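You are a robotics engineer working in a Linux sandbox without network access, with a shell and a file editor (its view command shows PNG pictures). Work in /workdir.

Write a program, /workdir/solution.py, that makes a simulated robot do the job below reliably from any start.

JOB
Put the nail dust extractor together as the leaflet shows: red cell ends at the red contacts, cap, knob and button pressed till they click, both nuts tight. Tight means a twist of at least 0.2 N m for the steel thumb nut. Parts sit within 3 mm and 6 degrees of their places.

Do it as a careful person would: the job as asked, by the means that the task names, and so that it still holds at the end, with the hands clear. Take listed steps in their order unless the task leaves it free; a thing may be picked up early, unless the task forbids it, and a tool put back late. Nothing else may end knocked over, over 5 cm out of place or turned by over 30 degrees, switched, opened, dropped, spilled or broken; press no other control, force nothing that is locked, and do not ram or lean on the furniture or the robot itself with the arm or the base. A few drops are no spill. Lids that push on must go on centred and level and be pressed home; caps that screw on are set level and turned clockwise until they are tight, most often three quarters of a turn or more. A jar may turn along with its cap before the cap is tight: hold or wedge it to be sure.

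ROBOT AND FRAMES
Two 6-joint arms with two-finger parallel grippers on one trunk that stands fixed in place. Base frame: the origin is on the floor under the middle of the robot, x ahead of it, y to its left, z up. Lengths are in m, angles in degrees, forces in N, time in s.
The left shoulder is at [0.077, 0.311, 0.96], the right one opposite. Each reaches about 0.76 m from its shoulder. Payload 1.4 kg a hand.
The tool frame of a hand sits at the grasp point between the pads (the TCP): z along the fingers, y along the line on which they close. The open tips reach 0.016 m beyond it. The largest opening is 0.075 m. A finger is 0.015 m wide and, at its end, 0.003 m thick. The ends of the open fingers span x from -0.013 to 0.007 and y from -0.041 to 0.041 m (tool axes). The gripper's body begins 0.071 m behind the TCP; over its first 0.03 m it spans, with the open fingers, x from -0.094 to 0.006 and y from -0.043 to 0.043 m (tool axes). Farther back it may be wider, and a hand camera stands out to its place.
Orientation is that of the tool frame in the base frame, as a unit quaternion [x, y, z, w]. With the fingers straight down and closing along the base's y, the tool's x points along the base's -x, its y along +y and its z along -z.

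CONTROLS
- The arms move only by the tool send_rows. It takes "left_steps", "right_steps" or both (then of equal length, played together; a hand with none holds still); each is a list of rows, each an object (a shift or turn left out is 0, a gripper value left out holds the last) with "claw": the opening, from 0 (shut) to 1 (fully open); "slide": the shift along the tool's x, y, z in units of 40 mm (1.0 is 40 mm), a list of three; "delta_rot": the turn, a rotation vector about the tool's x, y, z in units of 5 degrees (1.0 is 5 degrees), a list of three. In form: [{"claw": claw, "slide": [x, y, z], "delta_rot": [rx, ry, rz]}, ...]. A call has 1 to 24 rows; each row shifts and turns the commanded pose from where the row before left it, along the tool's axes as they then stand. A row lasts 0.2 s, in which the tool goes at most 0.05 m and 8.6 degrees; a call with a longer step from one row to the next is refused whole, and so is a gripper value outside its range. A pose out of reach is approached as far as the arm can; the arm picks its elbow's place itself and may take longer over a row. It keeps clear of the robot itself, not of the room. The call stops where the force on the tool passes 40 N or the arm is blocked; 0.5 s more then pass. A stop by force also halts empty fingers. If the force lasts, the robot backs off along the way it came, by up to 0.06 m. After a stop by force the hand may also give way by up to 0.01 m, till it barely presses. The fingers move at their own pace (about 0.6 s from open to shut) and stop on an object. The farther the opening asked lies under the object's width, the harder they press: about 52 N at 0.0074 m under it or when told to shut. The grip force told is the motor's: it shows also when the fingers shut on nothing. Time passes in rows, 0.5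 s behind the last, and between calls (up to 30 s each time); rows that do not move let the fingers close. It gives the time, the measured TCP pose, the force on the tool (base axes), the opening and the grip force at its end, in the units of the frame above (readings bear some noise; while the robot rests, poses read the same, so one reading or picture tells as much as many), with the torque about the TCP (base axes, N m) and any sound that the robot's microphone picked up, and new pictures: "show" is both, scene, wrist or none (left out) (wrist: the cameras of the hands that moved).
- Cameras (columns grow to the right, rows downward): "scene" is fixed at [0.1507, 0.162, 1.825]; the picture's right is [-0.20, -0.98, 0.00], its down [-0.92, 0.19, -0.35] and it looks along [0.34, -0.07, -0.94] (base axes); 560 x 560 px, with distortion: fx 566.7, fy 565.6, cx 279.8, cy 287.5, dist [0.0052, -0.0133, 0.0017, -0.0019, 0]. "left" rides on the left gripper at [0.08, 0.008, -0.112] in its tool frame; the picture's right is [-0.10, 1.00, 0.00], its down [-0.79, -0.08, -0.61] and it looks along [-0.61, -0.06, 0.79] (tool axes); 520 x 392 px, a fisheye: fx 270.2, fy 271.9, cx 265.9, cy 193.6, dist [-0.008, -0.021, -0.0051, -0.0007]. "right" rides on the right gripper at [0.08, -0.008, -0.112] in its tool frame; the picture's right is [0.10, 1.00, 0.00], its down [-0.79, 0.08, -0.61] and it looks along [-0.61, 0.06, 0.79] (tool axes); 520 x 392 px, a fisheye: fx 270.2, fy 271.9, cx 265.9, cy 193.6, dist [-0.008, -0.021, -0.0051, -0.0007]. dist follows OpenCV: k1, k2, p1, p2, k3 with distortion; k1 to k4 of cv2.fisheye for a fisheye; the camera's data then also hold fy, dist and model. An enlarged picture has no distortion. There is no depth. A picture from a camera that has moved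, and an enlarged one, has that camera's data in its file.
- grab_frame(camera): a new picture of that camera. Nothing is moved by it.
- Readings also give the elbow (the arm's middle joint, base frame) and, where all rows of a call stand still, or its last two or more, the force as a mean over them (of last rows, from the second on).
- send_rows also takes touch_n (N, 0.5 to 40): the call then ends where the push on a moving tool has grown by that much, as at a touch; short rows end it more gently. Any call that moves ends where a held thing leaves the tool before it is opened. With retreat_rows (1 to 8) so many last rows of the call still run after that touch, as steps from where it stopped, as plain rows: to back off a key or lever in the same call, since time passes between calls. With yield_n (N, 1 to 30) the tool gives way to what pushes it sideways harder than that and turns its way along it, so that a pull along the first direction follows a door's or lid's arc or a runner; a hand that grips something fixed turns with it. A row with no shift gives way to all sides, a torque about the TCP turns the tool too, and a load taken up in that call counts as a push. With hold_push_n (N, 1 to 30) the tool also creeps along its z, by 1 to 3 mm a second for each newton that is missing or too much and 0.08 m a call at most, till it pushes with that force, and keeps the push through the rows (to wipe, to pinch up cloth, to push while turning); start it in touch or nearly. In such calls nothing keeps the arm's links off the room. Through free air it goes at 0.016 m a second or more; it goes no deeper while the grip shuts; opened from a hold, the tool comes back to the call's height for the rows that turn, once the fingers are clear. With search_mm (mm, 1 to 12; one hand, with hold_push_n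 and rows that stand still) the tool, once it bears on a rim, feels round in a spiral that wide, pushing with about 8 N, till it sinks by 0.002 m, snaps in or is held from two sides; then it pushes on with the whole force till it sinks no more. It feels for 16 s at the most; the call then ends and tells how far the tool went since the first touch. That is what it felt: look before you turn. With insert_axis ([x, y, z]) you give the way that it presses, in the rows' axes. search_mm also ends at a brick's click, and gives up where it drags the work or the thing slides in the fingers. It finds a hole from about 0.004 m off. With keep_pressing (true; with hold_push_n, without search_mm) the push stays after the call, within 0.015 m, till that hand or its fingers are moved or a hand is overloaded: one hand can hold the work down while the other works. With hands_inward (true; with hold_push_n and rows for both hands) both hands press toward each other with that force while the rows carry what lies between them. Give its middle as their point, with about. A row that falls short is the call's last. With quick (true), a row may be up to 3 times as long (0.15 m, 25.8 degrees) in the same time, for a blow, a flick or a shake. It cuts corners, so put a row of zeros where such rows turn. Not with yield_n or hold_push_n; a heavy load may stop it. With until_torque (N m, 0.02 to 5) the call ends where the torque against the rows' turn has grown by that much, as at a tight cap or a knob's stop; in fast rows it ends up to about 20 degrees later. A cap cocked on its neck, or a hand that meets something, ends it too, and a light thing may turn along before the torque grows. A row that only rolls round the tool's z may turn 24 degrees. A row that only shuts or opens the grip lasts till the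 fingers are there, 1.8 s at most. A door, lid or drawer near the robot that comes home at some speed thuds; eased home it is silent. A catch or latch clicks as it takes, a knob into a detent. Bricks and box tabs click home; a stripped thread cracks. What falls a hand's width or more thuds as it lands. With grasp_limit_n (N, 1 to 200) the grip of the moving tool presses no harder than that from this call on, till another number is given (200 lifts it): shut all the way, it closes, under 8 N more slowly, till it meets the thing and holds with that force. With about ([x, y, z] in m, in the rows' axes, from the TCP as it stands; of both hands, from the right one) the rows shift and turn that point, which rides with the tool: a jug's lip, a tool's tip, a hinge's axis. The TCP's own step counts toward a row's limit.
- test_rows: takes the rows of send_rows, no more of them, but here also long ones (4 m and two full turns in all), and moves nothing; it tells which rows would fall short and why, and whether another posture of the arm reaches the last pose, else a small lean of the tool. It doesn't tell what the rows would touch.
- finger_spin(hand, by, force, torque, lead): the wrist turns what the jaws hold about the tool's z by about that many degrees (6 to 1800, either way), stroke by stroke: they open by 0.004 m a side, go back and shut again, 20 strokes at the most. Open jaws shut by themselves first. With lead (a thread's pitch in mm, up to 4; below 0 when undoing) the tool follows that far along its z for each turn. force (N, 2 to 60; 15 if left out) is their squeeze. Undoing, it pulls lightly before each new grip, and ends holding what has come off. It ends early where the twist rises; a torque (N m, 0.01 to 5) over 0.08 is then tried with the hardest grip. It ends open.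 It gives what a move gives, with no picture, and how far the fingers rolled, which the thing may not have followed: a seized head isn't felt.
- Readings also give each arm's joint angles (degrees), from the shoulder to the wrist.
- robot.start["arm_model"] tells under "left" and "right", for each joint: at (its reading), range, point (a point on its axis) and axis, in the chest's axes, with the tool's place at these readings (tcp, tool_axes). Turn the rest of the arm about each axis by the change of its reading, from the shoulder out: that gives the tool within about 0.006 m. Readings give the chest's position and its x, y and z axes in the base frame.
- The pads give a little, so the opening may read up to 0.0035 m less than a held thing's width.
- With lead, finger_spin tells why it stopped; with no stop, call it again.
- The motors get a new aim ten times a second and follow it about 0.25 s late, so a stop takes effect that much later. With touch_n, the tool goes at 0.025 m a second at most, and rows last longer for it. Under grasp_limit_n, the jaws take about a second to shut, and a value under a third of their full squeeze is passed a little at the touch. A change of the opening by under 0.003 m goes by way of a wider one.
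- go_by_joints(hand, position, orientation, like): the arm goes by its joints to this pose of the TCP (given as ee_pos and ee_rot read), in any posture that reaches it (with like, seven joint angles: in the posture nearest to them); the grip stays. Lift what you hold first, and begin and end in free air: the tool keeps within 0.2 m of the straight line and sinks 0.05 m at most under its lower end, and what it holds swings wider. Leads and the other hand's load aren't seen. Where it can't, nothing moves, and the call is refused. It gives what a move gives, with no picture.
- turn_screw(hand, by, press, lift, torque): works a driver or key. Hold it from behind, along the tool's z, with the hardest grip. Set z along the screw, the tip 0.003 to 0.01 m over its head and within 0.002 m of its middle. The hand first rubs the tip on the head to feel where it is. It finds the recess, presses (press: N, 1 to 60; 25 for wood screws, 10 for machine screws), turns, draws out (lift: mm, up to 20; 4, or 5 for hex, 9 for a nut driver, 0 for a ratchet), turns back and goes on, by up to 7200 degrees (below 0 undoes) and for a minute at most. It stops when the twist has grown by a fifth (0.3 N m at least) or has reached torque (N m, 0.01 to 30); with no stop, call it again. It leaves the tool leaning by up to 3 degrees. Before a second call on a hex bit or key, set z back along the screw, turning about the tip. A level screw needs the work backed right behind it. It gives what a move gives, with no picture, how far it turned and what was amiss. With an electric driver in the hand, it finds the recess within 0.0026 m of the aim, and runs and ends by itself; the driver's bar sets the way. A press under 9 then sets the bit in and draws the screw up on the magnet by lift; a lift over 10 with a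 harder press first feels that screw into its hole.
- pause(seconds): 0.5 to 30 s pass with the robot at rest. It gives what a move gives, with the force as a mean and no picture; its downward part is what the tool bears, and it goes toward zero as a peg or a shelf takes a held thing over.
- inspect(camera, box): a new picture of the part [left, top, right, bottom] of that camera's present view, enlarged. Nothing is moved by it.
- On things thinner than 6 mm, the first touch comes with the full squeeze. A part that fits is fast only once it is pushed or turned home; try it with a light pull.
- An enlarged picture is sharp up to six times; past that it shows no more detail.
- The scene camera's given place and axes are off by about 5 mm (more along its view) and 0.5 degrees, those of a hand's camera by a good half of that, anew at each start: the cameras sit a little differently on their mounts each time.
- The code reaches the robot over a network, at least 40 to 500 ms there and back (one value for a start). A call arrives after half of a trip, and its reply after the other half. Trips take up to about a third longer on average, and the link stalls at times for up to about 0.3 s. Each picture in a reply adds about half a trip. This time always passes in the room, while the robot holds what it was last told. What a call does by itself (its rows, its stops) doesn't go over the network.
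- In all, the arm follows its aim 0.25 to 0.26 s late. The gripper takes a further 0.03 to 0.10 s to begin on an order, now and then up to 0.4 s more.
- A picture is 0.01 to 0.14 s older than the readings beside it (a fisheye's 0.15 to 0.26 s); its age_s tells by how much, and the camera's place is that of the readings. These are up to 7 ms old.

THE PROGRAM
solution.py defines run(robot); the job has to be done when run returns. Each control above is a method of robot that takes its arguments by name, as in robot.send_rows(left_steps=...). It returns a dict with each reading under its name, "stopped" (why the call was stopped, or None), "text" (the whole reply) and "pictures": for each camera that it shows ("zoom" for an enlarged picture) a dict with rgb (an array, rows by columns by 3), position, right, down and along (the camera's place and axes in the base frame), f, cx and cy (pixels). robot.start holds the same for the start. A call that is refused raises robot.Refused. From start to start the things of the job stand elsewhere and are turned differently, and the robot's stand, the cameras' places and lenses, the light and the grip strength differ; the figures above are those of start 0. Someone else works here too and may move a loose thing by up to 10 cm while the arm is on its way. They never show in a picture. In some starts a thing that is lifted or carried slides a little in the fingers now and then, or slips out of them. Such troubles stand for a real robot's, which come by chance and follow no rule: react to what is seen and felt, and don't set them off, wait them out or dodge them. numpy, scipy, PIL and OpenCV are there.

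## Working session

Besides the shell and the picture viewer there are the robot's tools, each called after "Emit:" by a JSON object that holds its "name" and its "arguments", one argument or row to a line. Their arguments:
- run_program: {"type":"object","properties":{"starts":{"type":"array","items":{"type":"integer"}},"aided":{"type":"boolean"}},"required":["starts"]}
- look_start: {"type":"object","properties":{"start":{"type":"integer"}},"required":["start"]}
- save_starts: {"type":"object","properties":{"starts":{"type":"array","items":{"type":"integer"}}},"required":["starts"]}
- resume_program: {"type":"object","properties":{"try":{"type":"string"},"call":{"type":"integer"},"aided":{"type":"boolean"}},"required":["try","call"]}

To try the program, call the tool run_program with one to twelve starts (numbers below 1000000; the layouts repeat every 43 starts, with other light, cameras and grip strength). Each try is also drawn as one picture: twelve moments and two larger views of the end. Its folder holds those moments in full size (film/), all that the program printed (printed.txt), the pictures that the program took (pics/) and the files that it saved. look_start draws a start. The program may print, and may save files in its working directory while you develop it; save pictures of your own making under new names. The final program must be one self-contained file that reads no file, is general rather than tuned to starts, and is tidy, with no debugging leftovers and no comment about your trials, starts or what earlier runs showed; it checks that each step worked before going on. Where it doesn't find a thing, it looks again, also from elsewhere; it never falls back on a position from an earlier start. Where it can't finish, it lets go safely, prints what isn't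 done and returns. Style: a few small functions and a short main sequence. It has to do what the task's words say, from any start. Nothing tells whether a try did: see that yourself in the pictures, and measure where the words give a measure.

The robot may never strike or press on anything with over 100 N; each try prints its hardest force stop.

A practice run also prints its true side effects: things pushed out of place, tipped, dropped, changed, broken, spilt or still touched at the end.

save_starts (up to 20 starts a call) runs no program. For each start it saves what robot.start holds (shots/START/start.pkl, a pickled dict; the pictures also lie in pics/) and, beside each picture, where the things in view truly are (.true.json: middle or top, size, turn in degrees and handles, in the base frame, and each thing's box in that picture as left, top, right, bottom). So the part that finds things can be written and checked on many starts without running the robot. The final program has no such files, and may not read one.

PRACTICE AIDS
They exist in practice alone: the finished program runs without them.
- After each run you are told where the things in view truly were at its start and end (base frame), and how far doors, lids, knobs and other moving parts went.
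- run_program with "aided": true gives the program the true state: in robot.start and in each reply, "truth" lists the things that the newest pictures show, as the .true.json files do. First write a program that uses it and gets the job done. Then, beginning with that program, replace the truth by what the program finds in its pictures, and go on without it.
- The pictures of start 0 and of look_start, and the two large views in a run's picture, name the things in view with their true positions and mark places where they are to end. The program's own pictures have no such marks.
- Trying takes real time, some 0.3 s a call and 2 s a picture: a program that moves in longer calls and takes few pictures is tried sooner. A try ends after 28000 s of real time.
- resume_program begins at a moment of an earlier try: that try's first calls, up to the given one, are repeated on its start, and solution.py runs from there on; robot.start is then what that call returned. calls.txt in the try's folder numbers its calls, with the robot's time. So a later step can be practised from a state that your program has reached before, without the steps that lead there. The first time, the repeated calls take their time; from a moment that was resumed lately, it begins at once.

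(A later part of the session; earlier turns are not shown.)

View /tmp/m.png

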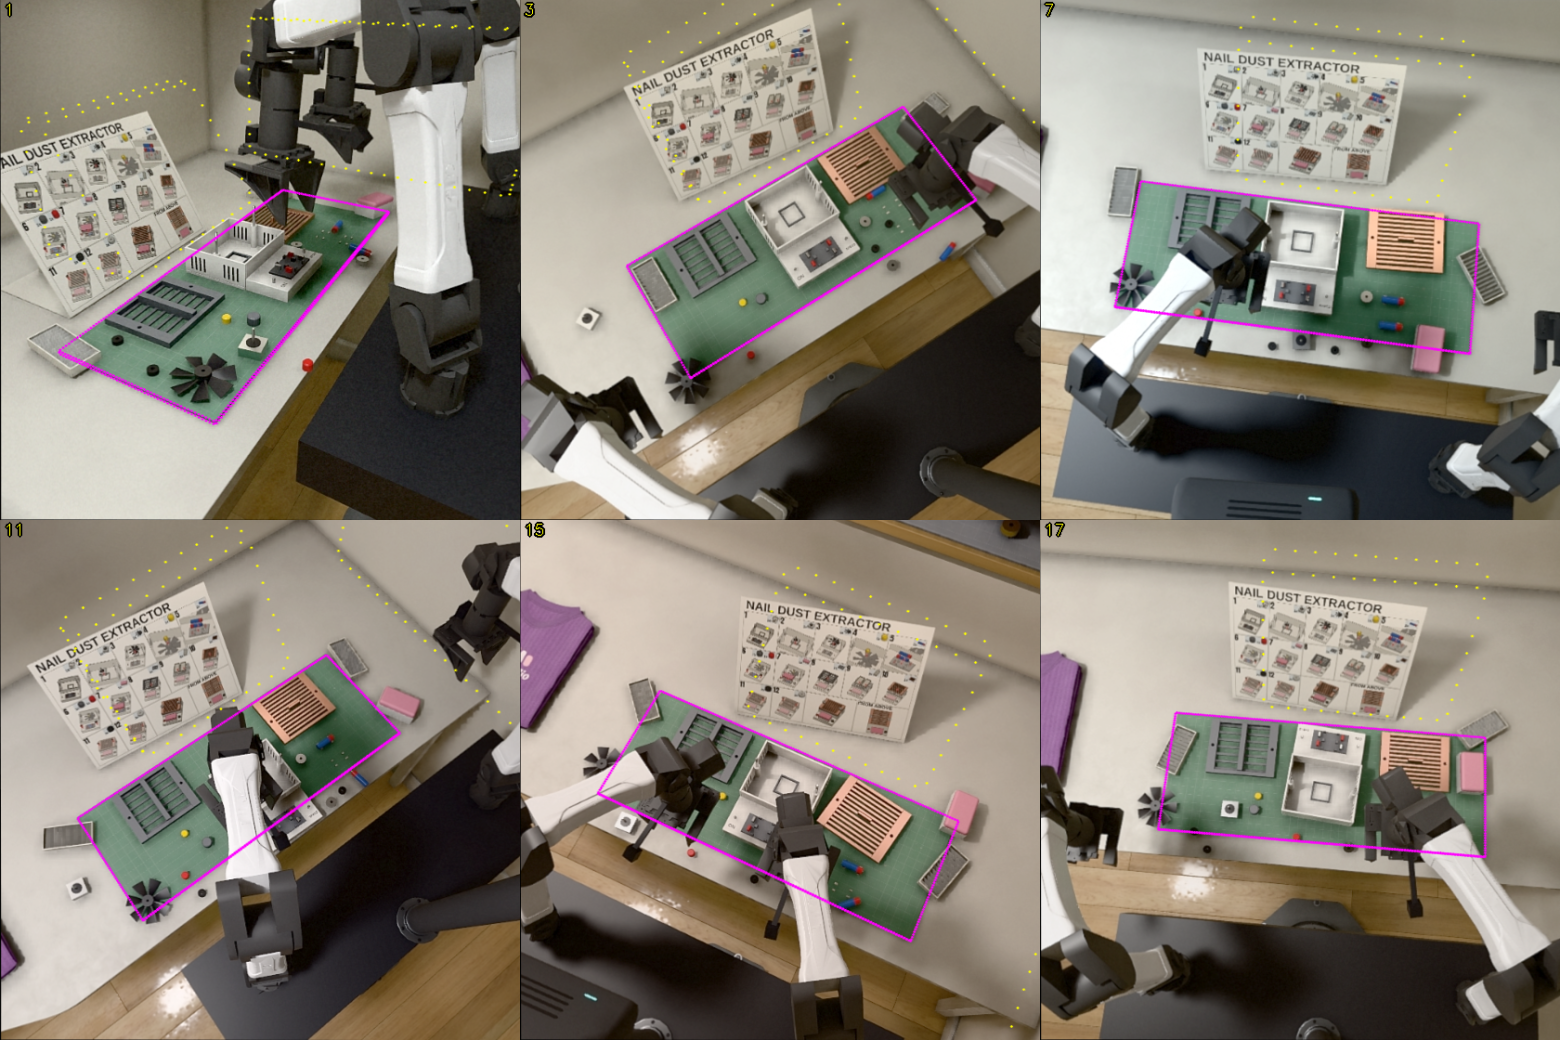

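```bash
cd /workdir && wc -l src/*.py && cat src/a_geometry.py src/ab_dbg.py src/b_vision.py
```

```text
  140 src/a_geometry.py
   27 src/ab_dbg.py
  236 src/b_vision.py
  152 src/c_models.py
   63 src/cb_find.py
  239 src/d_arm.py
  137 src/e_bench.py
   77 src/f_plan.py
  120 src/g_move.py
   33 src/z_main.py
 1224 total
"""Assembles the nail dust extractor.

Shape models are fitted to the edges in the hand cameras' pictures. The housing doubles as the
target on which the arms are calibrated. Poses are 4 x 4 matrices in m; models are written in mm.
"""
from dataclasses import dataclass, field
from functools import cached_property, lru_cache
from itertools import product

import cv2
import numpy as np
from numpy.linalg import inv, norm
from scipy.spatial.transform import Rotation

MM, DEG = 0.001, np.pi / 180


class Trouble(Exception):
    """A step has not worked."""


# ---------------------------------------------------------------- geometry

def rot(x=0.0, y=0.0, z=0.0):
    return cv2.Rodrigues(np.array([x, y, z], float))[0]


def rotvec(R):
    return Rotation.from_matrix(R).as_rotvec()


def frame(place=(0, 0, 0), R=None):
    T = np.eye(4)
    T[:3, 3] = place
    if R is not None:
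        T[:3, :3] = R
    return T


def spot(x=0, y=0, z=0, yaw=0):
    """A level pose, in mm and degrees."""
    return frame(np.array([x, y, z]) * MM, rot(z=yaw * DEG))


def apply(T, points):
    return points @ T[:3, :3].T + T[:3, 3]


def unit(v):
    return v / (norm(v, axis=-1, keepdims=True) + 1e-12)


def moved(T, step):
    return frame(T[:3, 3] + step[:3], rot(*step[3:]) @ T[:3, :3])


def raised(T, height):
    return frame((0, 0, height)) @ T


def offset(T, origin):
    """The shift and turn that take the origin to T."""
    return np.r_[T[:3, 3] - origin[:3, 3], rotvec(T[:3, :3] @ origin[:3, :3].T)]


def yaw_of(T):
    return np.arctan2(T[1, 0] - T[0, 1], T[0, 0] + T[1, 1])


def tilt_of(T):
    return np.arccos(np.clip(T[2, 2], -1, 1))


def spread(shift, turn):
    """The covariance of a pose, from standard deviations in mm and degrees."""
    return np.diag(np.r_[np.broadcast_to(shift, 3) * MM, np.broadcast_to(turn, 3) * DEG] ** 2)


# ---------------------------------------------------------------- kinematics

DOWN = np.diag([-1.0, 1.0, -1.0])
SIGN = {"left": 1, "right": -1}
BASE = {side: np.array([0.06, 0.3 * sign, 0.96]) for side, sign in SIGN.items()}
UPPER, FORE, BEND = 0.264, np.hypot(0.245, 0.06), np.arctan2(0.06, 0.245)
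WRIST = np.array([0.044, 0, 0.1663])
LOW = np.array([-140, -80, 30, -86, -80, -116]) * DEG
HIGH = np.array([140, 112, 170, 86, 80, 116]) * DEG


def pitches(q):
    """How far the upper arm, the forearm and the wrist lean from the vertical."""
    return np.array([q[1], q[1] + q[2] - BEND, q[1] + q[2] + q[3]])


def forward(side, q):
    """The tool's pose; q holds yaw, shoulder, elbow, wrist, lean and roll."""
    turn, pitch, links = rot(z=q[0]), pitches(q), np.array([UPPER, FORE, 0.074])
    R = turn @ rot(y=pitch[2] - np.pi) @ rot(x=q[4]) @ rot(z=q[5]) @ DOWN
    return frame(BASE[side] + turn @ [0.02 + links @ np.sin(pitch), 0, links @ np.cos(pitch)] + R @ WRIST, R)


def inverse(side, T):
    w = T[:3, 3] - T[:3, :3] @ WRIST - BASE[side]
    yaw = np.arctan2(w[1], w[0])
    M = rot(z=-yaw) @ T[:3, :3] @ DOWN
    pitch, lean, roll = np.arctan2(M[0, 2], M[2, 2]), -np.arcsin(M[1, 2]), np.arctan2(M[1, 0], M[1, 1])
    r, h = np.hypot(w[0], w[1]) - 0.02 + 0.074 * np.sin(pitch), w[2] + 0.074 * np.cos(pitch)
    e = np.arccos(np.clip((r * r + h * h - UPPER ** 2 - FORE ** 2) / (2 * UPPER * FORE), -1, 1))
    a = np.arctan2(r, h) - np.arctan2(FORE * np.sin(e), UPPER + FORE * np.cos(e))
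    return np.array([yaw, a, e + BEND, pitch + np.pi - a - e - BEND, lean, roll])


def derivative(pose_at, x):
    """How a pose shifts and turns with each of its parameters."""
    T = pose_at(x)
    return np.array([offset(pose_at(x + 1e-5 * e), T) / 1e-5 for e in np.eye(len(x))]).T


def leeway(q):
    """The angle by which the joints keep inside their ranges."""
    return min((q - LOW).min(), (HIGH - q).min())


def hand_pose(place, yaw=0.0, tilt=0.0):
    """Fingers down, turned by yaw and then tilted away from their camera, in degrees."""
    return frame(place, rot(z=yaw * DEG) @ rot(y=-tilt * DEG) @ DOWN)


def read_pose(reading, side):
    return frame(reading[side + "_ee_pos"], Rotation.from_quat(reading[side + "_ee_rot"]).as_matrix())


def read_joints(reading, side):
    """The joint angles that agree best with both the angles and the pose that were read."""
    j, sign = np.array(reading[side + "_joint angles"]) * DEG, SIGN[side]
    q = np.array([-sign * j[0], j[1], j[3], j[4], sign * (j[5] - np.pi / 2), sign * j[6]])
    J = derivative(lambda x: forward(side, x), q)
    weighted = J.T @ inv(spread(0.1, 0.05))
    return q + np.linalg.solve(weighted @ J + np.eye(6) / (0.04 * DEG) ** 2,
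                               weighted @ offset(read_pose(reading, side), forward(side, q)))
import sys, time, pickle, os
np.set_printoptions(precision=2, suppress=True, linewidth=200)
U = np.array([1e3] * 3 + [1 / DEG] * 3)
LOG = {}
def note(*a):
    if LOG.get("robot") is None: return
    if "f" not in LOG: LOG["f"] = open("log.txt", "w", buffering=1)
    print("%d|%.0f" % (LOG["robot"]._n - 1, time.process_time()), *[("%.2f" % x if isinstance(x, (float, np.floating)) else x) for x in a], file=LOG["f"])
def keep(tag, view, items=(), **more):
    if LOG.get("robot") is None: return
    os.makedirs("views", exist_ok=True); LOG["n"] = LOG.get("n", 0) + 1
    name = "views/%03d_%s" % (LOG["n"], tag.replace(" ", "_"))
    cv2.imwrite(name + ".png", view.rgb[:, :, ::-1])
    ident = lambda s: getattr(s, "tag", None)
    pickle.dump(dict(f=view.f, c=view.centre, pose=view.pose, blockers=[(ident(s), T) for s, T in view.blockers], items=[(ident(s), T) for s, T in items], **more), open(name + ".pkl", "wb"))
    note("  kept", name)
def trace(arm, r):
    if LOG.get("robot") is None: return
    for line in r["text"].split("\n"):
        if not line.startswith(("time_s", "left_", "right_", "chest", "stop", "left joints", "right joints", "truth")) and line.strip(): note("TEXT", line[:300])
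    if "t" not in LOG: LOG["t"] = open("trace.pkl", "wb")
    pickle.dump(dict(n=LOG["robot"]._n - 1, side=arm.side, aim=arm.aim, q=arm.q, lag=arm.lag.copy(), r={k: v for k, v in r.items() if k not in ("pictures", "truth")}), LOG["t"]); LOG["t"].flush()
def checkpoint(bench, **more): pass
def truths(robot, names=None):
    r = robot.grab_frame(camera="scene")
    for t in r.get("truth") or []:
        if names is None or any(n in t["name"] for n in names): note("TRUTH", t["name"], t.get("centre"), t.get("yaw"), t.get("tilt"), t.get("foot_top_z"))
# ---------------------------------------------------------------- shapes

def box(x, y, z0, z1, at=(0, 0), top=None):
    """A block with half sides x, y (top: those of its upper face)."""
    signs = np.array([[1, 1], [-1, 1], [-1, -1], [1, -1]])
    return np.array([np.c_[signs * half + at, [z] * 4] for half, z in (((x, y), z0), (top or (x, y), z1))]) * MM


def drum(r, z0, z1, at=(0, 0), top=None, n=24):
    """A cylinder or a cone."""
    a = np.arange(n) * 2 * np.pi / n
    ring = np.c_[np.cos(a), np.sin(a)] * 2 / (1 + np.cos(np.pi / n))
    return np.array([np.c_[ring * s + at, [z] * n] for s, z in ((r, z0), (top or r, z1))]) * MM


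def rim(x, y, inner_x, inner_y, z0, z1, at=(0, 0)):
    """Four walls round a rectangular opening."""
    return [wall for s in (1, -1) for wall in (
        box(x, (y - inner_y) / 2, z0, z1, (at[0], at[1] + s * (y + inner_y) / 2)),
        box((x - inner_x) / 2, y, z0, z1, (at[0] + s * (x + inner_x) / 2, at[1])))]


def hole(r, z, at=(0, 0)):
    """The outline of a hole in a top face."""
    return drum(r, z, z + 0.02, at, n=16)


class Shape:
    """Convex solids, each between two rings of corners, with points sampled along their edges."""

    def __init__(self, solids, spacing=2 * MM):
        self.first, ends, faces, planes = [], [], [], []
        for low, high in solids:
            middle, nxt = (low + high).mean(0) / 2, np.roll(np.arange(len(low)), -1)
            anchors = np.vstack([low, low[0], high[0]])
            caps = [np.cross(ring[1] - ring[0], ring[2] - ring[1]) for ring in (low, high)]
            normals = unit(np.vstack([np.cross(high[nxt] - low, high - low[nxt]), *caps]) / MM ** 2)
            normals *= np.sign(np.sum(normals * (anchors - middle), 1))[:, None]
            sides, flat = normals[:-2], np.ones_like(low)
            self.first.append(sum(map(len, planes)))
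            planes.append(np.c_[normals, np.sum(normals * anchors, 1)])
            ends += [np.stack(e, 1) for e in ((low, low[nxt]), (high, high[nxt]), (low[nxt], high[nxt]))]
            faces += [np.stack(f, 1) for f in ((sides, flat * normals[-2]), (sides, flat * normals[-1]), (sides, sides[nxt]))]
        self.planes, ends, faces = np.vstack(planes).astype(np.float32), np.vstack(ends), np.vstack(faces)
        run = ends[:, 1] - ends[:, 0]
        length = norm(run, axis=1)
        count = np.where(length > 0.3 * MM, np.maximum(1, np.round(length / spacing)), 0).astype(int)
        edge = np.repeat(np.arange(len(run)), count)
        share = np.concatenate([(np.arange(n) + 0.5) / n for n in count if n])
        self.points, self.ways, self.faces = ends[edge, 0] + run[edge] * share[:, None], unit(run[edge]), faces[edge]
        self.sharp = np.sum(self.faces[:, 0] * self.faces[:, 1], 1) < 0.8
        self.hull = cv2.convexHull((self.points[:, :2] / MM).astype(np.float32))
        self.radius, self.height = norm(self.points[:, :2], axis=1).max(), self.points[:, 2].max()

    def heights(self, points):
        return points.astype(np.float32) @ self.planes[:, :3].T - self.planes[:, 3]

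    def gap(self, points):
        """About how near the points come to the shape; below 0 where one is inside."""
        return np.maximum.reduceat(self.heights(points), self.first, axis=1).min()

    def hides(self, eye, points, grow=-0.1 * MM):
        """Which of the points lie behind a solid, seen from the eye."""
        rate = (eye - points).astype(np.float32) @ self.planes[:, :3].T + 1e-12
        t = (grow - self.heights(points)) / rate
        enter = np.maximum.reduceat(np.where(rate < 0, t, 0), self.first, axis=1)
        leave = np.minimum.reduceat(np.where(rate > 0, t, 1), self.first, axis=1)
        return np.any(np.maximum(enter, 0) < np.minimum(leave, 1), axis=1)

    def outline(self, eye):
        """Indices of the edge points that face the eye."""
        front = np.einsum("nkj,nj->nk", self.faces, unit(eye - self.points)) > 0
        return np.flatnonzero((front[:, 0] != front[:, 1]) | (front.all(1) & self.sharp))


class Wire:
    """Lines that are in sight from wherever they are seen."""

    def __init__(self, lines):
        pieces = [pair for line in lines for pair in zip(line, line[1:])]
        self.points = np.vstack([np.linspace(a, b, 14)[1:-1] for a, b in pieces])
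        self.ways = np.repeat([unit(b - a) for a, b in pieces], 12, axis=0)

    def hides(self, eye, points):
        return np.zeros(len(points), bool)

    def outline(self, eye):
        return np.arange(len(self.points))


# ---------------------------------------------------------------- pictures

def camera_pose(picture):
    u, _, v = np.linalg.svd(np.array([picture["right"], picture["down"], picture["along"]]).T)
    return frame(picture["position"], u @ v)


def sample(image, uv):
    return cv2.remap(image, uv.astype(np.float32), None, cv2.INTER_LINEAR, borderMode=cv2.BORDER_REPLICATE)


class View:
    """A picture without distortion, its camera's pose, and the (shape, pose) pairs in its way."""

    def __init__(self, picture, pose, blockers=(), white=5.25):
        self.rgb, self.f, self.centre = picture["rgb"], picture["f"], np.array([picture["cx"], picture["cy"]])
        self.pose, self.eye, self.blockers, self.white = pose, pose[:3, 3], list(blockers), white

    @cached_property
    def tone(self):
        return cv2.GaussianBlur(np.log(self.rgb.astype(np.float32) + 25), (0, 0), 1.0)

    def project(self, points):
        c = apply(inv(self.pose), points)
        return c[..., :2] / np.maximum(c[..., 2:], 1e-3) * self.f + self.centre

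    def covers(self, points):
        uv = self.project(points)
        return np.all((uv > 3) & (uv < np.array(self.rgb.shape[1::-1]) - 4), -1)

    def blocked(self, points):
        hidden = np.zeros(len(points), bool)
        for shape, T in self.blockers:
            hidden |= shape.hides(apply(inv(T), self.eye), apply(inv(T), points), 0.7 * MM)
        return hidden

    def edges(self, shape, T, most=1000):
        """The shape's visible edge points, and the ways that the edges run there."""
        eye = apply(inv(T), self.eye)
        i = shape.outline(eye)
        i = i[self.covers(apply(T, shape.points[i]))]
        i = i[::len(i) // most + 1]
        i = i[~shape.hides(eye, shape.points[i])]
        i = i[~self.blocked(apply(T, shape.points[i]))]
        return apply(T, shape.points[i]), shape.ways[i] @ T[:3, :3].T

    def peaks(self, uv, normal, span):
        """Offsets and strengths of the picture's edges along each normal."""
        s = np.arange(-span - 2, span + 3, dtype=np.float32)
        line, along = uv[:, None] + s[:, None] * normal[:, None], normal[:, None, ::-1] * [2, -2]
        a, b, c = (sample(self.tone, line + k * along) for k in (-1, 0, 1))
        mean = (a + b + c) / 3
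        slope, across = norm(mean[:, 2:] - mean[:, :-2], axis=2) / 2, norm(a - c, axis=2)[:, 2:-2] / 4
        left, mid, right = slope[:, :-2], slope[:, 1:-1], slope[:, 2:]
        clean = np.maximum(mid - 1.5 * across - 0.006, 0) * ((mid > left) & (mid >= right))
        shift = np.clip(0.5 * (right - left) / (2 * mid - left - right + 1e-9), -0.5, 0.5)
        return s[2:-2] + shift, clean / (clean + 0.03)

    def compare(self, shape, T, span):
        """For each visible edge point: its pixels per shift and turn, and the edges found near it."""
        points, ways = self.edges(shape, T)
        if len(points) < 12:
            return None
        uv, c = self.project(points), apply(inv(self.pose), points)
        normal = unit(self.project(points + MM * ways) - uv)[:, ::-1] * [1, -1]
        rate = np.c_[normal, -np.sum(normal * c[:, :2], 1) / c[:, 2]] * (self.f / c[:, 2:]) @ self.pose[:3, :3].T
        return np.c_[rate, np.cross(points - T[:3, 3], rate)], *self.peaks(uv, normal, span)


@dataclass
class Fit:
    pose: np.ndarray
    support: float  # the share of the outline that the picture bears out
    cov: np.ndarray


def fit(shape, start, views, cov, widths=(8, 4, 2, 1.2), prior=None):
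    """Refines a pose till the shape's edges lie on the pictures', in ever narrower bands of pixels."""
    T, prior, firm = start, start if prior is None else prior, inv(cov)
    for width in widths:
        found = [c for c in (view.compare(shape, T, int(2.5 * width + 3)) for view in views) if c]
        if not found:
            return Fit(start, 0.0, cov)
        J, places, strengths = map(np.concatenate, zip(*found))
        step = np.zeros(6)
        for _ in range(6):
            votes = strengths * np.exp(-0.5 * ((places - (J @ step)[:, None]) / width) ** 2)
            total = votes.sum(1) + 1e-9
            trust = total / (total + 0.25)
            weight = trust / (width ** 2 * max(2, len(J) / 120))
            info = (J.T * weight) @ J + firm
            step = np.linalg.solve(info, J.T @ (weight * (votes * places).sum(1) / total) - firm @ offset(T, prior))
        T = moved(T, step)
    return Fit(T, trust.mean(), inv(info))


class Chart:
    """A picture laid out on a plane, as edge vectors of twice their normal's angle."""

    def __init__(self, view, plane, radius, cell):
        self.view, self.plane, self.cell, self.half = view, plane, cell, int(radius / cell)
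        s = np.arange(-self.half, self.half + 1) * cell
        points = apply(plane, np.stack([*np.meshgrid(s, s), np.zeros((len(s), len(s)))], -1))
        blur = max(0.5, 0.5 * cell * view.f / norm(plane[:3, 3] - view.eye))
        tone = np.log(sample(cv2.GaussianBlur(view.rgb.astype(np.float32), (0, 0), blur), view.project(points)) + 25)
        gx, gy = (cv2.Sobel(tone, -1, *k, scale=1 / 8) for k in ((1, 0), (0, 1)))
        edges = np.dstack([np.sum(gx * gx - gy * gy, 2), np.sum(2 * gx * gy, 2)])
        edges *= view.covers(points)[..., None] / (norm(edges, axis=2, keepdims=True) + 0.05 ** 2)
        self.edges = cv2.GaussianBlur(edges, (0, 0), 0.8)

    def flatten(self, points):
        eye, points = apply(inv(self.plane), self.view.eye), apply(inv(self.plane), points)
        return (eye + (points - eye) * eye[2] / (eye[2] - points[:, 2:]))[:, :2] / self.cell

    def matches(self, points, ways, most=1):
        """The best (score, shift) pairs for an outline that may slide over the plane."""
        flat = self.flatten(points)
        x, y = unit(self.flatten(points + MM * ways) - flat).T
        half = int(np.abs(flat).max(initial=0)) + 1
        if len(points) < 12 or half >= self.half:
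            return []
        stencil = np.zeros((2 * half + 1, 2 * half + 1, 2), np.float32)
        np.add.at(stencil, tuple(np.round(flat).astype(int).T[::-1] + half), np.c_[y * y - x * x, -2 * x * y] / len(flat))
        scores, found = cv2.matchTemplate(self.edges, stencil, cv2.TM_CCORR), []
        for _ in range(most):
            _, score, _, at = cv2.minMaxLoc(scores)
            found.append((score, self.plane[:3, :2] @ (np.array(at) + half - self.half) * self.cell))
            cv2.circle(scores, at, half // 2, -1.0, -1)
        return found


def search(shape, poses, chart):
    """The (score, pose) pairs of the poses slid to where they match the chart best, the best first."""
    found = [(score, frame(shift) @ T) for T in poses for score, shift in chart.matches(*chart.view.edges(shape, T))]
    return sorted(found, key=lambda pair: -pair[0])


def refit(shape, guess, view, centre, size, reach, cov, rolls=(0,)):
    """Fits a pose after finding where within reach, across the line of sight, the shape shows."""
    axis = unit(view.eye - centre)
    across = unit(np.cross(view.pose[:3, 1], axis))
    plane = frame(centre, np.array([across, np.cross(axis, across), axis]).T)
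    poses = [plane @ spot(yaw=roll) @ inv(plane) @ guess for roll in rolls]
    found = search(shape, poses, Chart(view, plane, size + reach, size / 70))
    fits = [fit(shape, T, [view], cov, prior=guess) for _, T in found[:2]]
    return max(fits, key=lambda f: f.support, default=Fit(guess, 0.0, cov))
```

```bash
cd /workdir && cat src/c_models.py src/cb_find.py
```

```text
# ---------------------------------------------------------------- the things of the job

MAT_TOP, MAT_THICKNESS = 0.746, 6 * MM
STUDS = [(45, 74), (45, -74)]


def housing_solids():
    """The origin is under its middle; x points to the fan box, y to the side marked ON."""
    solids = [box(45, 84, 0, 25.3, (-70, 0)), box(69.7, 83.7, 0, 6, (45, 0)), box(24, 44, 25.3, 30, (-78, 0)),
              *rim(70, 84, 66.1, 80.1, 0, 57.8, (45, 0)), *rim(23.5, 23.5, 19.5, 19.5, 6, 12, (45, 0))]
    for s in (1, -1):
        stud = (45, 74 * s)
        solids += [drum(7, 6, 57.8, stud, n=16), drum(2.95, 57.8, 103, stud, n=16), drum(2.95, 103, 104, stud, 2, 16),
                   drum(2.8, 25.3, 35, (-78, 69 * s), n=16), box(4, 3.5, 30, 38, (-78, 16.5 * s))]
        solids += [box(6, 2.7, 30, 41, (x, 28.3 * s)) for x in (-89.5, -66.5)]
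        solids += [box(2, 2.08, 13.8, 43.8, (x + 10 * k, 82.05 * s)) for x in (-8, 68) for k in range(4)]
    return solids


def fan_solids():
    blade = np.array([[[x, c - w, z - d], [x, c + w, z + d], [x, c + w, z + d - t], [x, c - w, z - d - t]]
                      for x, w, z, d, t, c in ((10, 5.25, 6.5, 4.4, 2, 0.9), (49.3, 13.9, 7, 4.2, 1, 0))]) * MM
    return [drum(13, 0, 18), hole(2.8, 18)] + [blade @ rot(z=k * 2 * np.pi / 7).T for k in range(7)]


def cell_solids():
    """It lies along x, red end forward."""
    return [s[..., [2, 0, 1]] + [0, 0, 7 * MM] for s in (drum(7, -24.3, 11.3), drum(7, 11.3, 23.7))]


def knob_solids(r, height):
    return [drum(r, 0, height - 2.1), drum(r, height - 2.1, height, top=r - 2.1)]


def rest_solids():
    a = np.arange(16) // 4 * np.pi / 2 + np.arange(16) % 4 * np.pi / 6
    corners = np.repeat([[22, 42], [-22, 42], [-22, -42], [22, -42]], 4, axis=0)
    rings = [np.c_[corners + r * np.c_[np.cos(a), np.sin(a)], [z] * 16] * MM
             for r, z in ((5.9, 29.7), (5.9, 36), (5.1, 39), (3, 41.2), (0.6, 42))]
    return [box(28, 48, 0, 29.7)] + [np.array(pair) for pair in zip(rings, rings[1:])]


def frame_solids():
    return [*rim(70, 84, 61.3, 63.5, 0, 11.7), box(61, 6.5, 0, 19), *(hole(3.7, 11.7, (0, y)) for y in (74, -74)),
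            *(box(2.4, 63.5, 0, 3, (17.4 * k, 0)) for k in range(-3, 4))]


def grille_solids():
    return [*rim(70, 84, 62.4, 63.6, 0, 12.5), box(69, 83, 0, 12.3), box(2.8, 17.4, 12.3, 25),
            *(hole(3.7, 12.5, (0, y)) for y in (74, -74))]


@lru_cache(64)
def gripper_shape(opening):
    """The hand in its tool frame, at an opening in whole mm."""
    solids = [box(50, 43, -110, -64, (-44, 0)), drum(32, -250, -110, (-44, 0), n=8)]
    for s in (1, -1):
        rings = [np.array([[x, y, z], [6, y, z], [6, y + t, z], [x, y + t, z]]) * [1, s, 1] * MM for y in [opening / 2]
                 for x, t, z in ((-8, 3, 16), (-26, 8.4, -11.5), (-58, 21, -45), (-94, 21, -64))]
        solids += [np.array(pair) for pair in zip(rings, rings[1:])]
    sh = Shape(solids, 5 * MM); sh.tag = ('gripper', opening); return sh  # dbg
    return Shape(solids, 5 * MM)


HOUSING = Shape(housing_solids())
CAMERA = Shape([box(14, 22, -128, -98, (82, 0)), box(40, 14, -126, -104, (40, 0))], 10 * MM)
FINGER = np.array([[-30.7, 0, -20], [-8.7, 0, 13], [6, 0, 16], [6, 2.9, 16], [6, 8.3, -11.5], [6, 13.4, -25]])
OPEN_FINGERS = Wire([(FINGER + [0, 37.5, 0]) * [1, s, 1] * MM for s in (1, -1)])
HOUSING.tag, OPEN_FINGERS.tag = 'housing', 'fingers'  # dbg


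SURROUNDINGS = Shape([np.array([[[x, 170, z], [420, 170, z], [420, -290, z], [x, -290, z]] for x, z in ((185, 0), (365, 280))]) * MM,
                      box(400, 20, 0, 400, (0, -660))], 40 * MM)  # the leaflet and the wall, from the housing


@dataclass(eq=False)
class Kind:
    """A sort of part. Its origin is under its middle; lengths are in mm."""
    name: str
    shape: Shape
    symmetry: int  # in how many ways it may be turned
    face: float  # the height of its plainest outline
    paint: list  # points on its top, each with its colour
    grips: list  # the hand's yaw, its shift ahead, and the width between the fingers
    band: tuple  # between which heights the fingers hold it

    @cached_property
    def turns(self):
        return [spot(yaw=360 * k / self.symmetry) for k in range(self.symmetry)]

    @cached_property
    def plan(self):
        """Its plainest outline from straight above, as points and the ways that the edges run."""
        eye, shape = np.array([0, 0, 5.0]), self.shape
        i = shape.outline(eye)
        i = i[~shape.hides(eye, shape.points[i]) & (np.abs(shape.points[i, 2] / MM - self.face) < 7.1)]
        i = i[norm(shape.ways[i, :2], axis=1) > 0.5]
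        return shape.points[i] * [1, 1, 0], unit(shape.ways[i] * [1, 1, 0])


def ring_of(r, z, colour):
    return [((r * np.cos(a), r * np.sin(a), z), colour) for a in np.arange(6) * np.pi / 3]


def ends_of(z, colour):
    return [((x, y, z), colour) for x in (-50, 25, 50) for y in (-74, 74)]


# A colour is the logarithm of its share of white in each channel, and how much its brightness varies.
BLACK, DARK, GREY = (-1.35, -1.35, -1.35, 0.25), (-0.85, -0.83, -0.8, 0.45), (-0.55, -0.51, -0.45, 0.22)
WHITE, STEEL, PLEATS = (0, 0, 0.03, 0.3), (0.05, 0.08, 0.12, 0.4), (-0.6, -0.57, -0.54, 0.35)
RED, BLUE, YELLOW = (-0.05, -1.2, -1.25, 0.3), (-1.15, -0.6, -0.03, 0.3), (0.13, 0, -1.35, 0.3)
PINK, COPPER = (0.05, -0.28, -0.11, 0.25), (0, -0.24, -0.33, 0.3)
ROUND = 24

MOTOR = Kind("motor", Shape([box(19, 19, 0, 16.8), drum(12, 16.8, 18.7), drum(2.43, 18.7, 45.6, n=16)]), 4, 16.8,
             ring_of(8, 18.7, DARK) + ring_of(16, 16.8, WHITE), [(0, 0, 38)], (8, 16.8))
FAN = Kind("fan", Shape(fan_solids()), 7, 7, ring_of(8, 18, DARK), [(yaw, 0, 26) for yaw in (0, 17, 34)], (11.3, 18))
CAP = Kind("cap", Shape(knob_solids(8, 12), MM), ROUND, 10, ring_of(3, 12, YELLOW), [(0, 0, 16)], (1.5, 10))
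CELL = Kind("cell", Shape(cell_solids(), MM), 1, 7, [((x, 0, 13), BLUE if x < 0 else RED) for x in (-18, -15, -12, 16, 18, 20)],
            [(0, 0, 14), (180, 0, 14)], (2, 10))
KNOB = Kind("knob", Shape(knob_solids(11.8, 17), MM), ROUND, 15, ring_of(6, 17, GREY) + ring_of(1, 17, GREY),
            [(0, 0, 23.6)], (3, 15))
BUTTON = Kind("button", Shape(knob_solids(8.5, 14), MM), ROUND, 12, ring_of(3, 14, RED), [(0, 0, 17)], (2, 12))
REST = Kind("wrist rest", Shape(rest_solids()), 2, 36, ring_of(18, 42, PINK), [(90, 0, 56)], (17, 36))
FRAME = Kind("frame", Shape(frame_solids()), 2, 11.7, ends_of(11.7, GREY), [(0, 0, 13)], (6, 19))
FILTER = Kind("filter", Shape([*rim(59.5, 27, 57.1, 24.6, 0, 15.4), box(58, 26, 0, 11)]), 2, 15.4, ring_of(18, 12, PLEATS),
              [(0, shift, 54) for shift in (-20, 20, -35)], (8.5, 15.4))
GRILLE = Kind("grille", Shape(grille_solids()), 2, 12.5, ends_of(12.5, COPPER), [(90, 0, 5.6), (0, 0, 34.8)], (14, 25))
WASHER = Kind("washer", Shape([drum(9.5, 0, 8), hole(3.4, 8)], MM), ROUND, 8, ring_of(6.5, 8, BLACK), [(0, 0, 19)], (0.7, 8))
NUT = Kind("nut", Shape([drum(10.5, 0, 4), drum(12.9, 4, 13), hole(3.07, 13)], MM), ROUND, 13, ring_of(8, 13, STEEL),
           [(0, 0, 25.5)], (2.5, 13))
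KINDS = [FRAME, GRILLE, FILTER, REST, FAN, MOTOR, CELL, CAP, BUTTON, WASHER, KNOB, NUT]
for k in KINDS: k.shape.tag = k.name  # dbg


@dataclass(eq=False)
class Step:
    """A part's place in the housing."""
    kind: Kind
    seat: np.ndarray
    entry: float  # how many mm above its seat it meets what guides it
    push: float = 4  # in N
    drop: float = 0  # how many mm above its seat the fingers have to leave it


STEPS = [Step(MOTOR, spot(45, 0, 6), 6), Step(FAN, spot(45, 0, 24.7), 26.9), Step(CAP, spot(45, 0, 42.7), 8.9, 20),
         Step(CELL, spot(-89.5, 0, 30, 90), 9, 10), Step(CELL, spot(-66.5, 0, 30, -90), 9, 10),
         Step(KNOB, spot(-78, -69, 25.3), 9.7, 20), Step(BUTTON, spot(-78, 69, 25.3), 9.7, 20),
         Step(REST, spot(-78, 0, 25.3), 4.7), Step(FRAME, spot(45, 0, 57.8), 46.2),
         *(Step(FILTER, spot(45, y, 60.8), 8.7, drop=9.5) for y in (35, -35)), Step(GRILLE, spot(45, 0, 69.5), 34.5),
         *(Step(WASHER, spot(*stud, 82), 22) for stud in STUDS), *(Step(NUT, spot(*stud, 90), 14) for stud in STUDS)]
# ---------------------------------------------------------------- finding parts

@dataclass(eq=False)
class Part:
    kind: Kind
    pose: np.ndarray
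    score: float = 0.0

    @property
    def place(self):
        return self.pose[:3, 3]

    def overlaps(self, shape, T):
        """Whether its middle lies within the outline of another thing."""
        x, y, _ = apply(inv(T), self.place)
        return cv2.pointPolygonTest(shape.hull, (x / MM, y / MM), True) > -5


def paint_penalty(kind, T, view):
    """Grows with how far the colours in the picture differ from the part's."""
    points, colours = apply(T, np.array([p for p, _ in kind.paint]) * MM), np.array([c for _, c in kind.paint])
    shown = view.covers(points) & ~view.blocked(points)
    tint = colours[:, :3] - colours[:, :3].mean(1, keepdims=True)
    error = sample(view.tone, view.project(points)[None])[0] - view.white - colours[:, :3]
    light, paler = error.mean(1, keepdims=True), np.sum(error * unit(tint), 1, keepdims=True)
    deviations = np.c_[light / colours[:, 3:], paler / (0.06 + 0.25 * norm(tint, axis=1, keepdims=True)),
                       (error - light - paler * unit(tint)) / 0.07]
    return 0.12 * max(np.minimum(norm(deviations, axis=1), 5)[shown].mean() - 1.4, 0) if shown.any() else 0.1


def guesses(kind, view, centre, reach):
    """Rough (score, pose, view) triples for a part of this kind within reach of a place on the table."""
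    size, (points, ways), found = kind.shape.radius, kind.plan, []
    chart = Chart(view, frame(centre + [0, 0, kind.face * MM]), reach + size, max(reach / 170, size / 25, 0.7 * MM))
    steps = 1 if kind.symmetry == ROUND else int(2 * np.pi * size / chart.cell / kind.symmetry / 3) + 1
    for yaw in np.arange(steps) * 2 * np.pi / kind.symmetry / steps:
        R = rot(z=yaw)
        for score, shift in chart.matches(apply(chart.plane, points @ R.T), ways @ R.T, 10 // steps + 2):
            found.append((score - paint_penalty(kind, frame(centre + shift, R), view), frame(centre + shift, R), view))
    return found


def examine(kind, T, view):
    """Fits a part from a rough pose, and scores it by its edges, its colours and how much of it shows."""
    pixels = view.f / norm(T[:3, 3] - view.eye) * MM
    seen = fit(kind.shape, T, [view], spread([5, 5, 4], [5, 5, 6]), (3 * pixels, 1.5 * pixels, max(0.7 * pixels, 1.4), 1.4))
    points = apply(seen.pose, kind.shape.points[::len(kind.shape.points) // 60 + 1])
    shown = np.mean(view.covers(points) & ~view.blocked(points))
    return Part(kind, seen.pose, seen.support - paint_penalty(kind, seen.pose, view) - 0.6 * max(0.7 - shown, 0))


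def best_parts(kind, found, taken, count, tries=4):
    """The likeliest parts among rough guesses, apart from each other and from the (shape, pose) pairs taken."""
    tried, parts, chosen = [], [], []
    for _, T, view in sorted(found, key=lambda guess: -guess[0]):
        fresh = all(other is not view or norm(T[:3, 3] - place) > 0.5 * kind.shape.radius for place, other in tried)
        if len(tried) < tries and fresh and not any(Part(kind, T).overlaps(*thing) for thing in taken):
            tried.append((T[:3, 3], view))
            parts.append(examine(kind, T, view))
    for part in sorted(parts, key=lambda p: -p.score):
        if len(chosen) < count and part.score > 0.42 and not any(part.overlaps(kind.shape, p.pose) for p in chosen):
            chosen.append(part)
    return chosen
```

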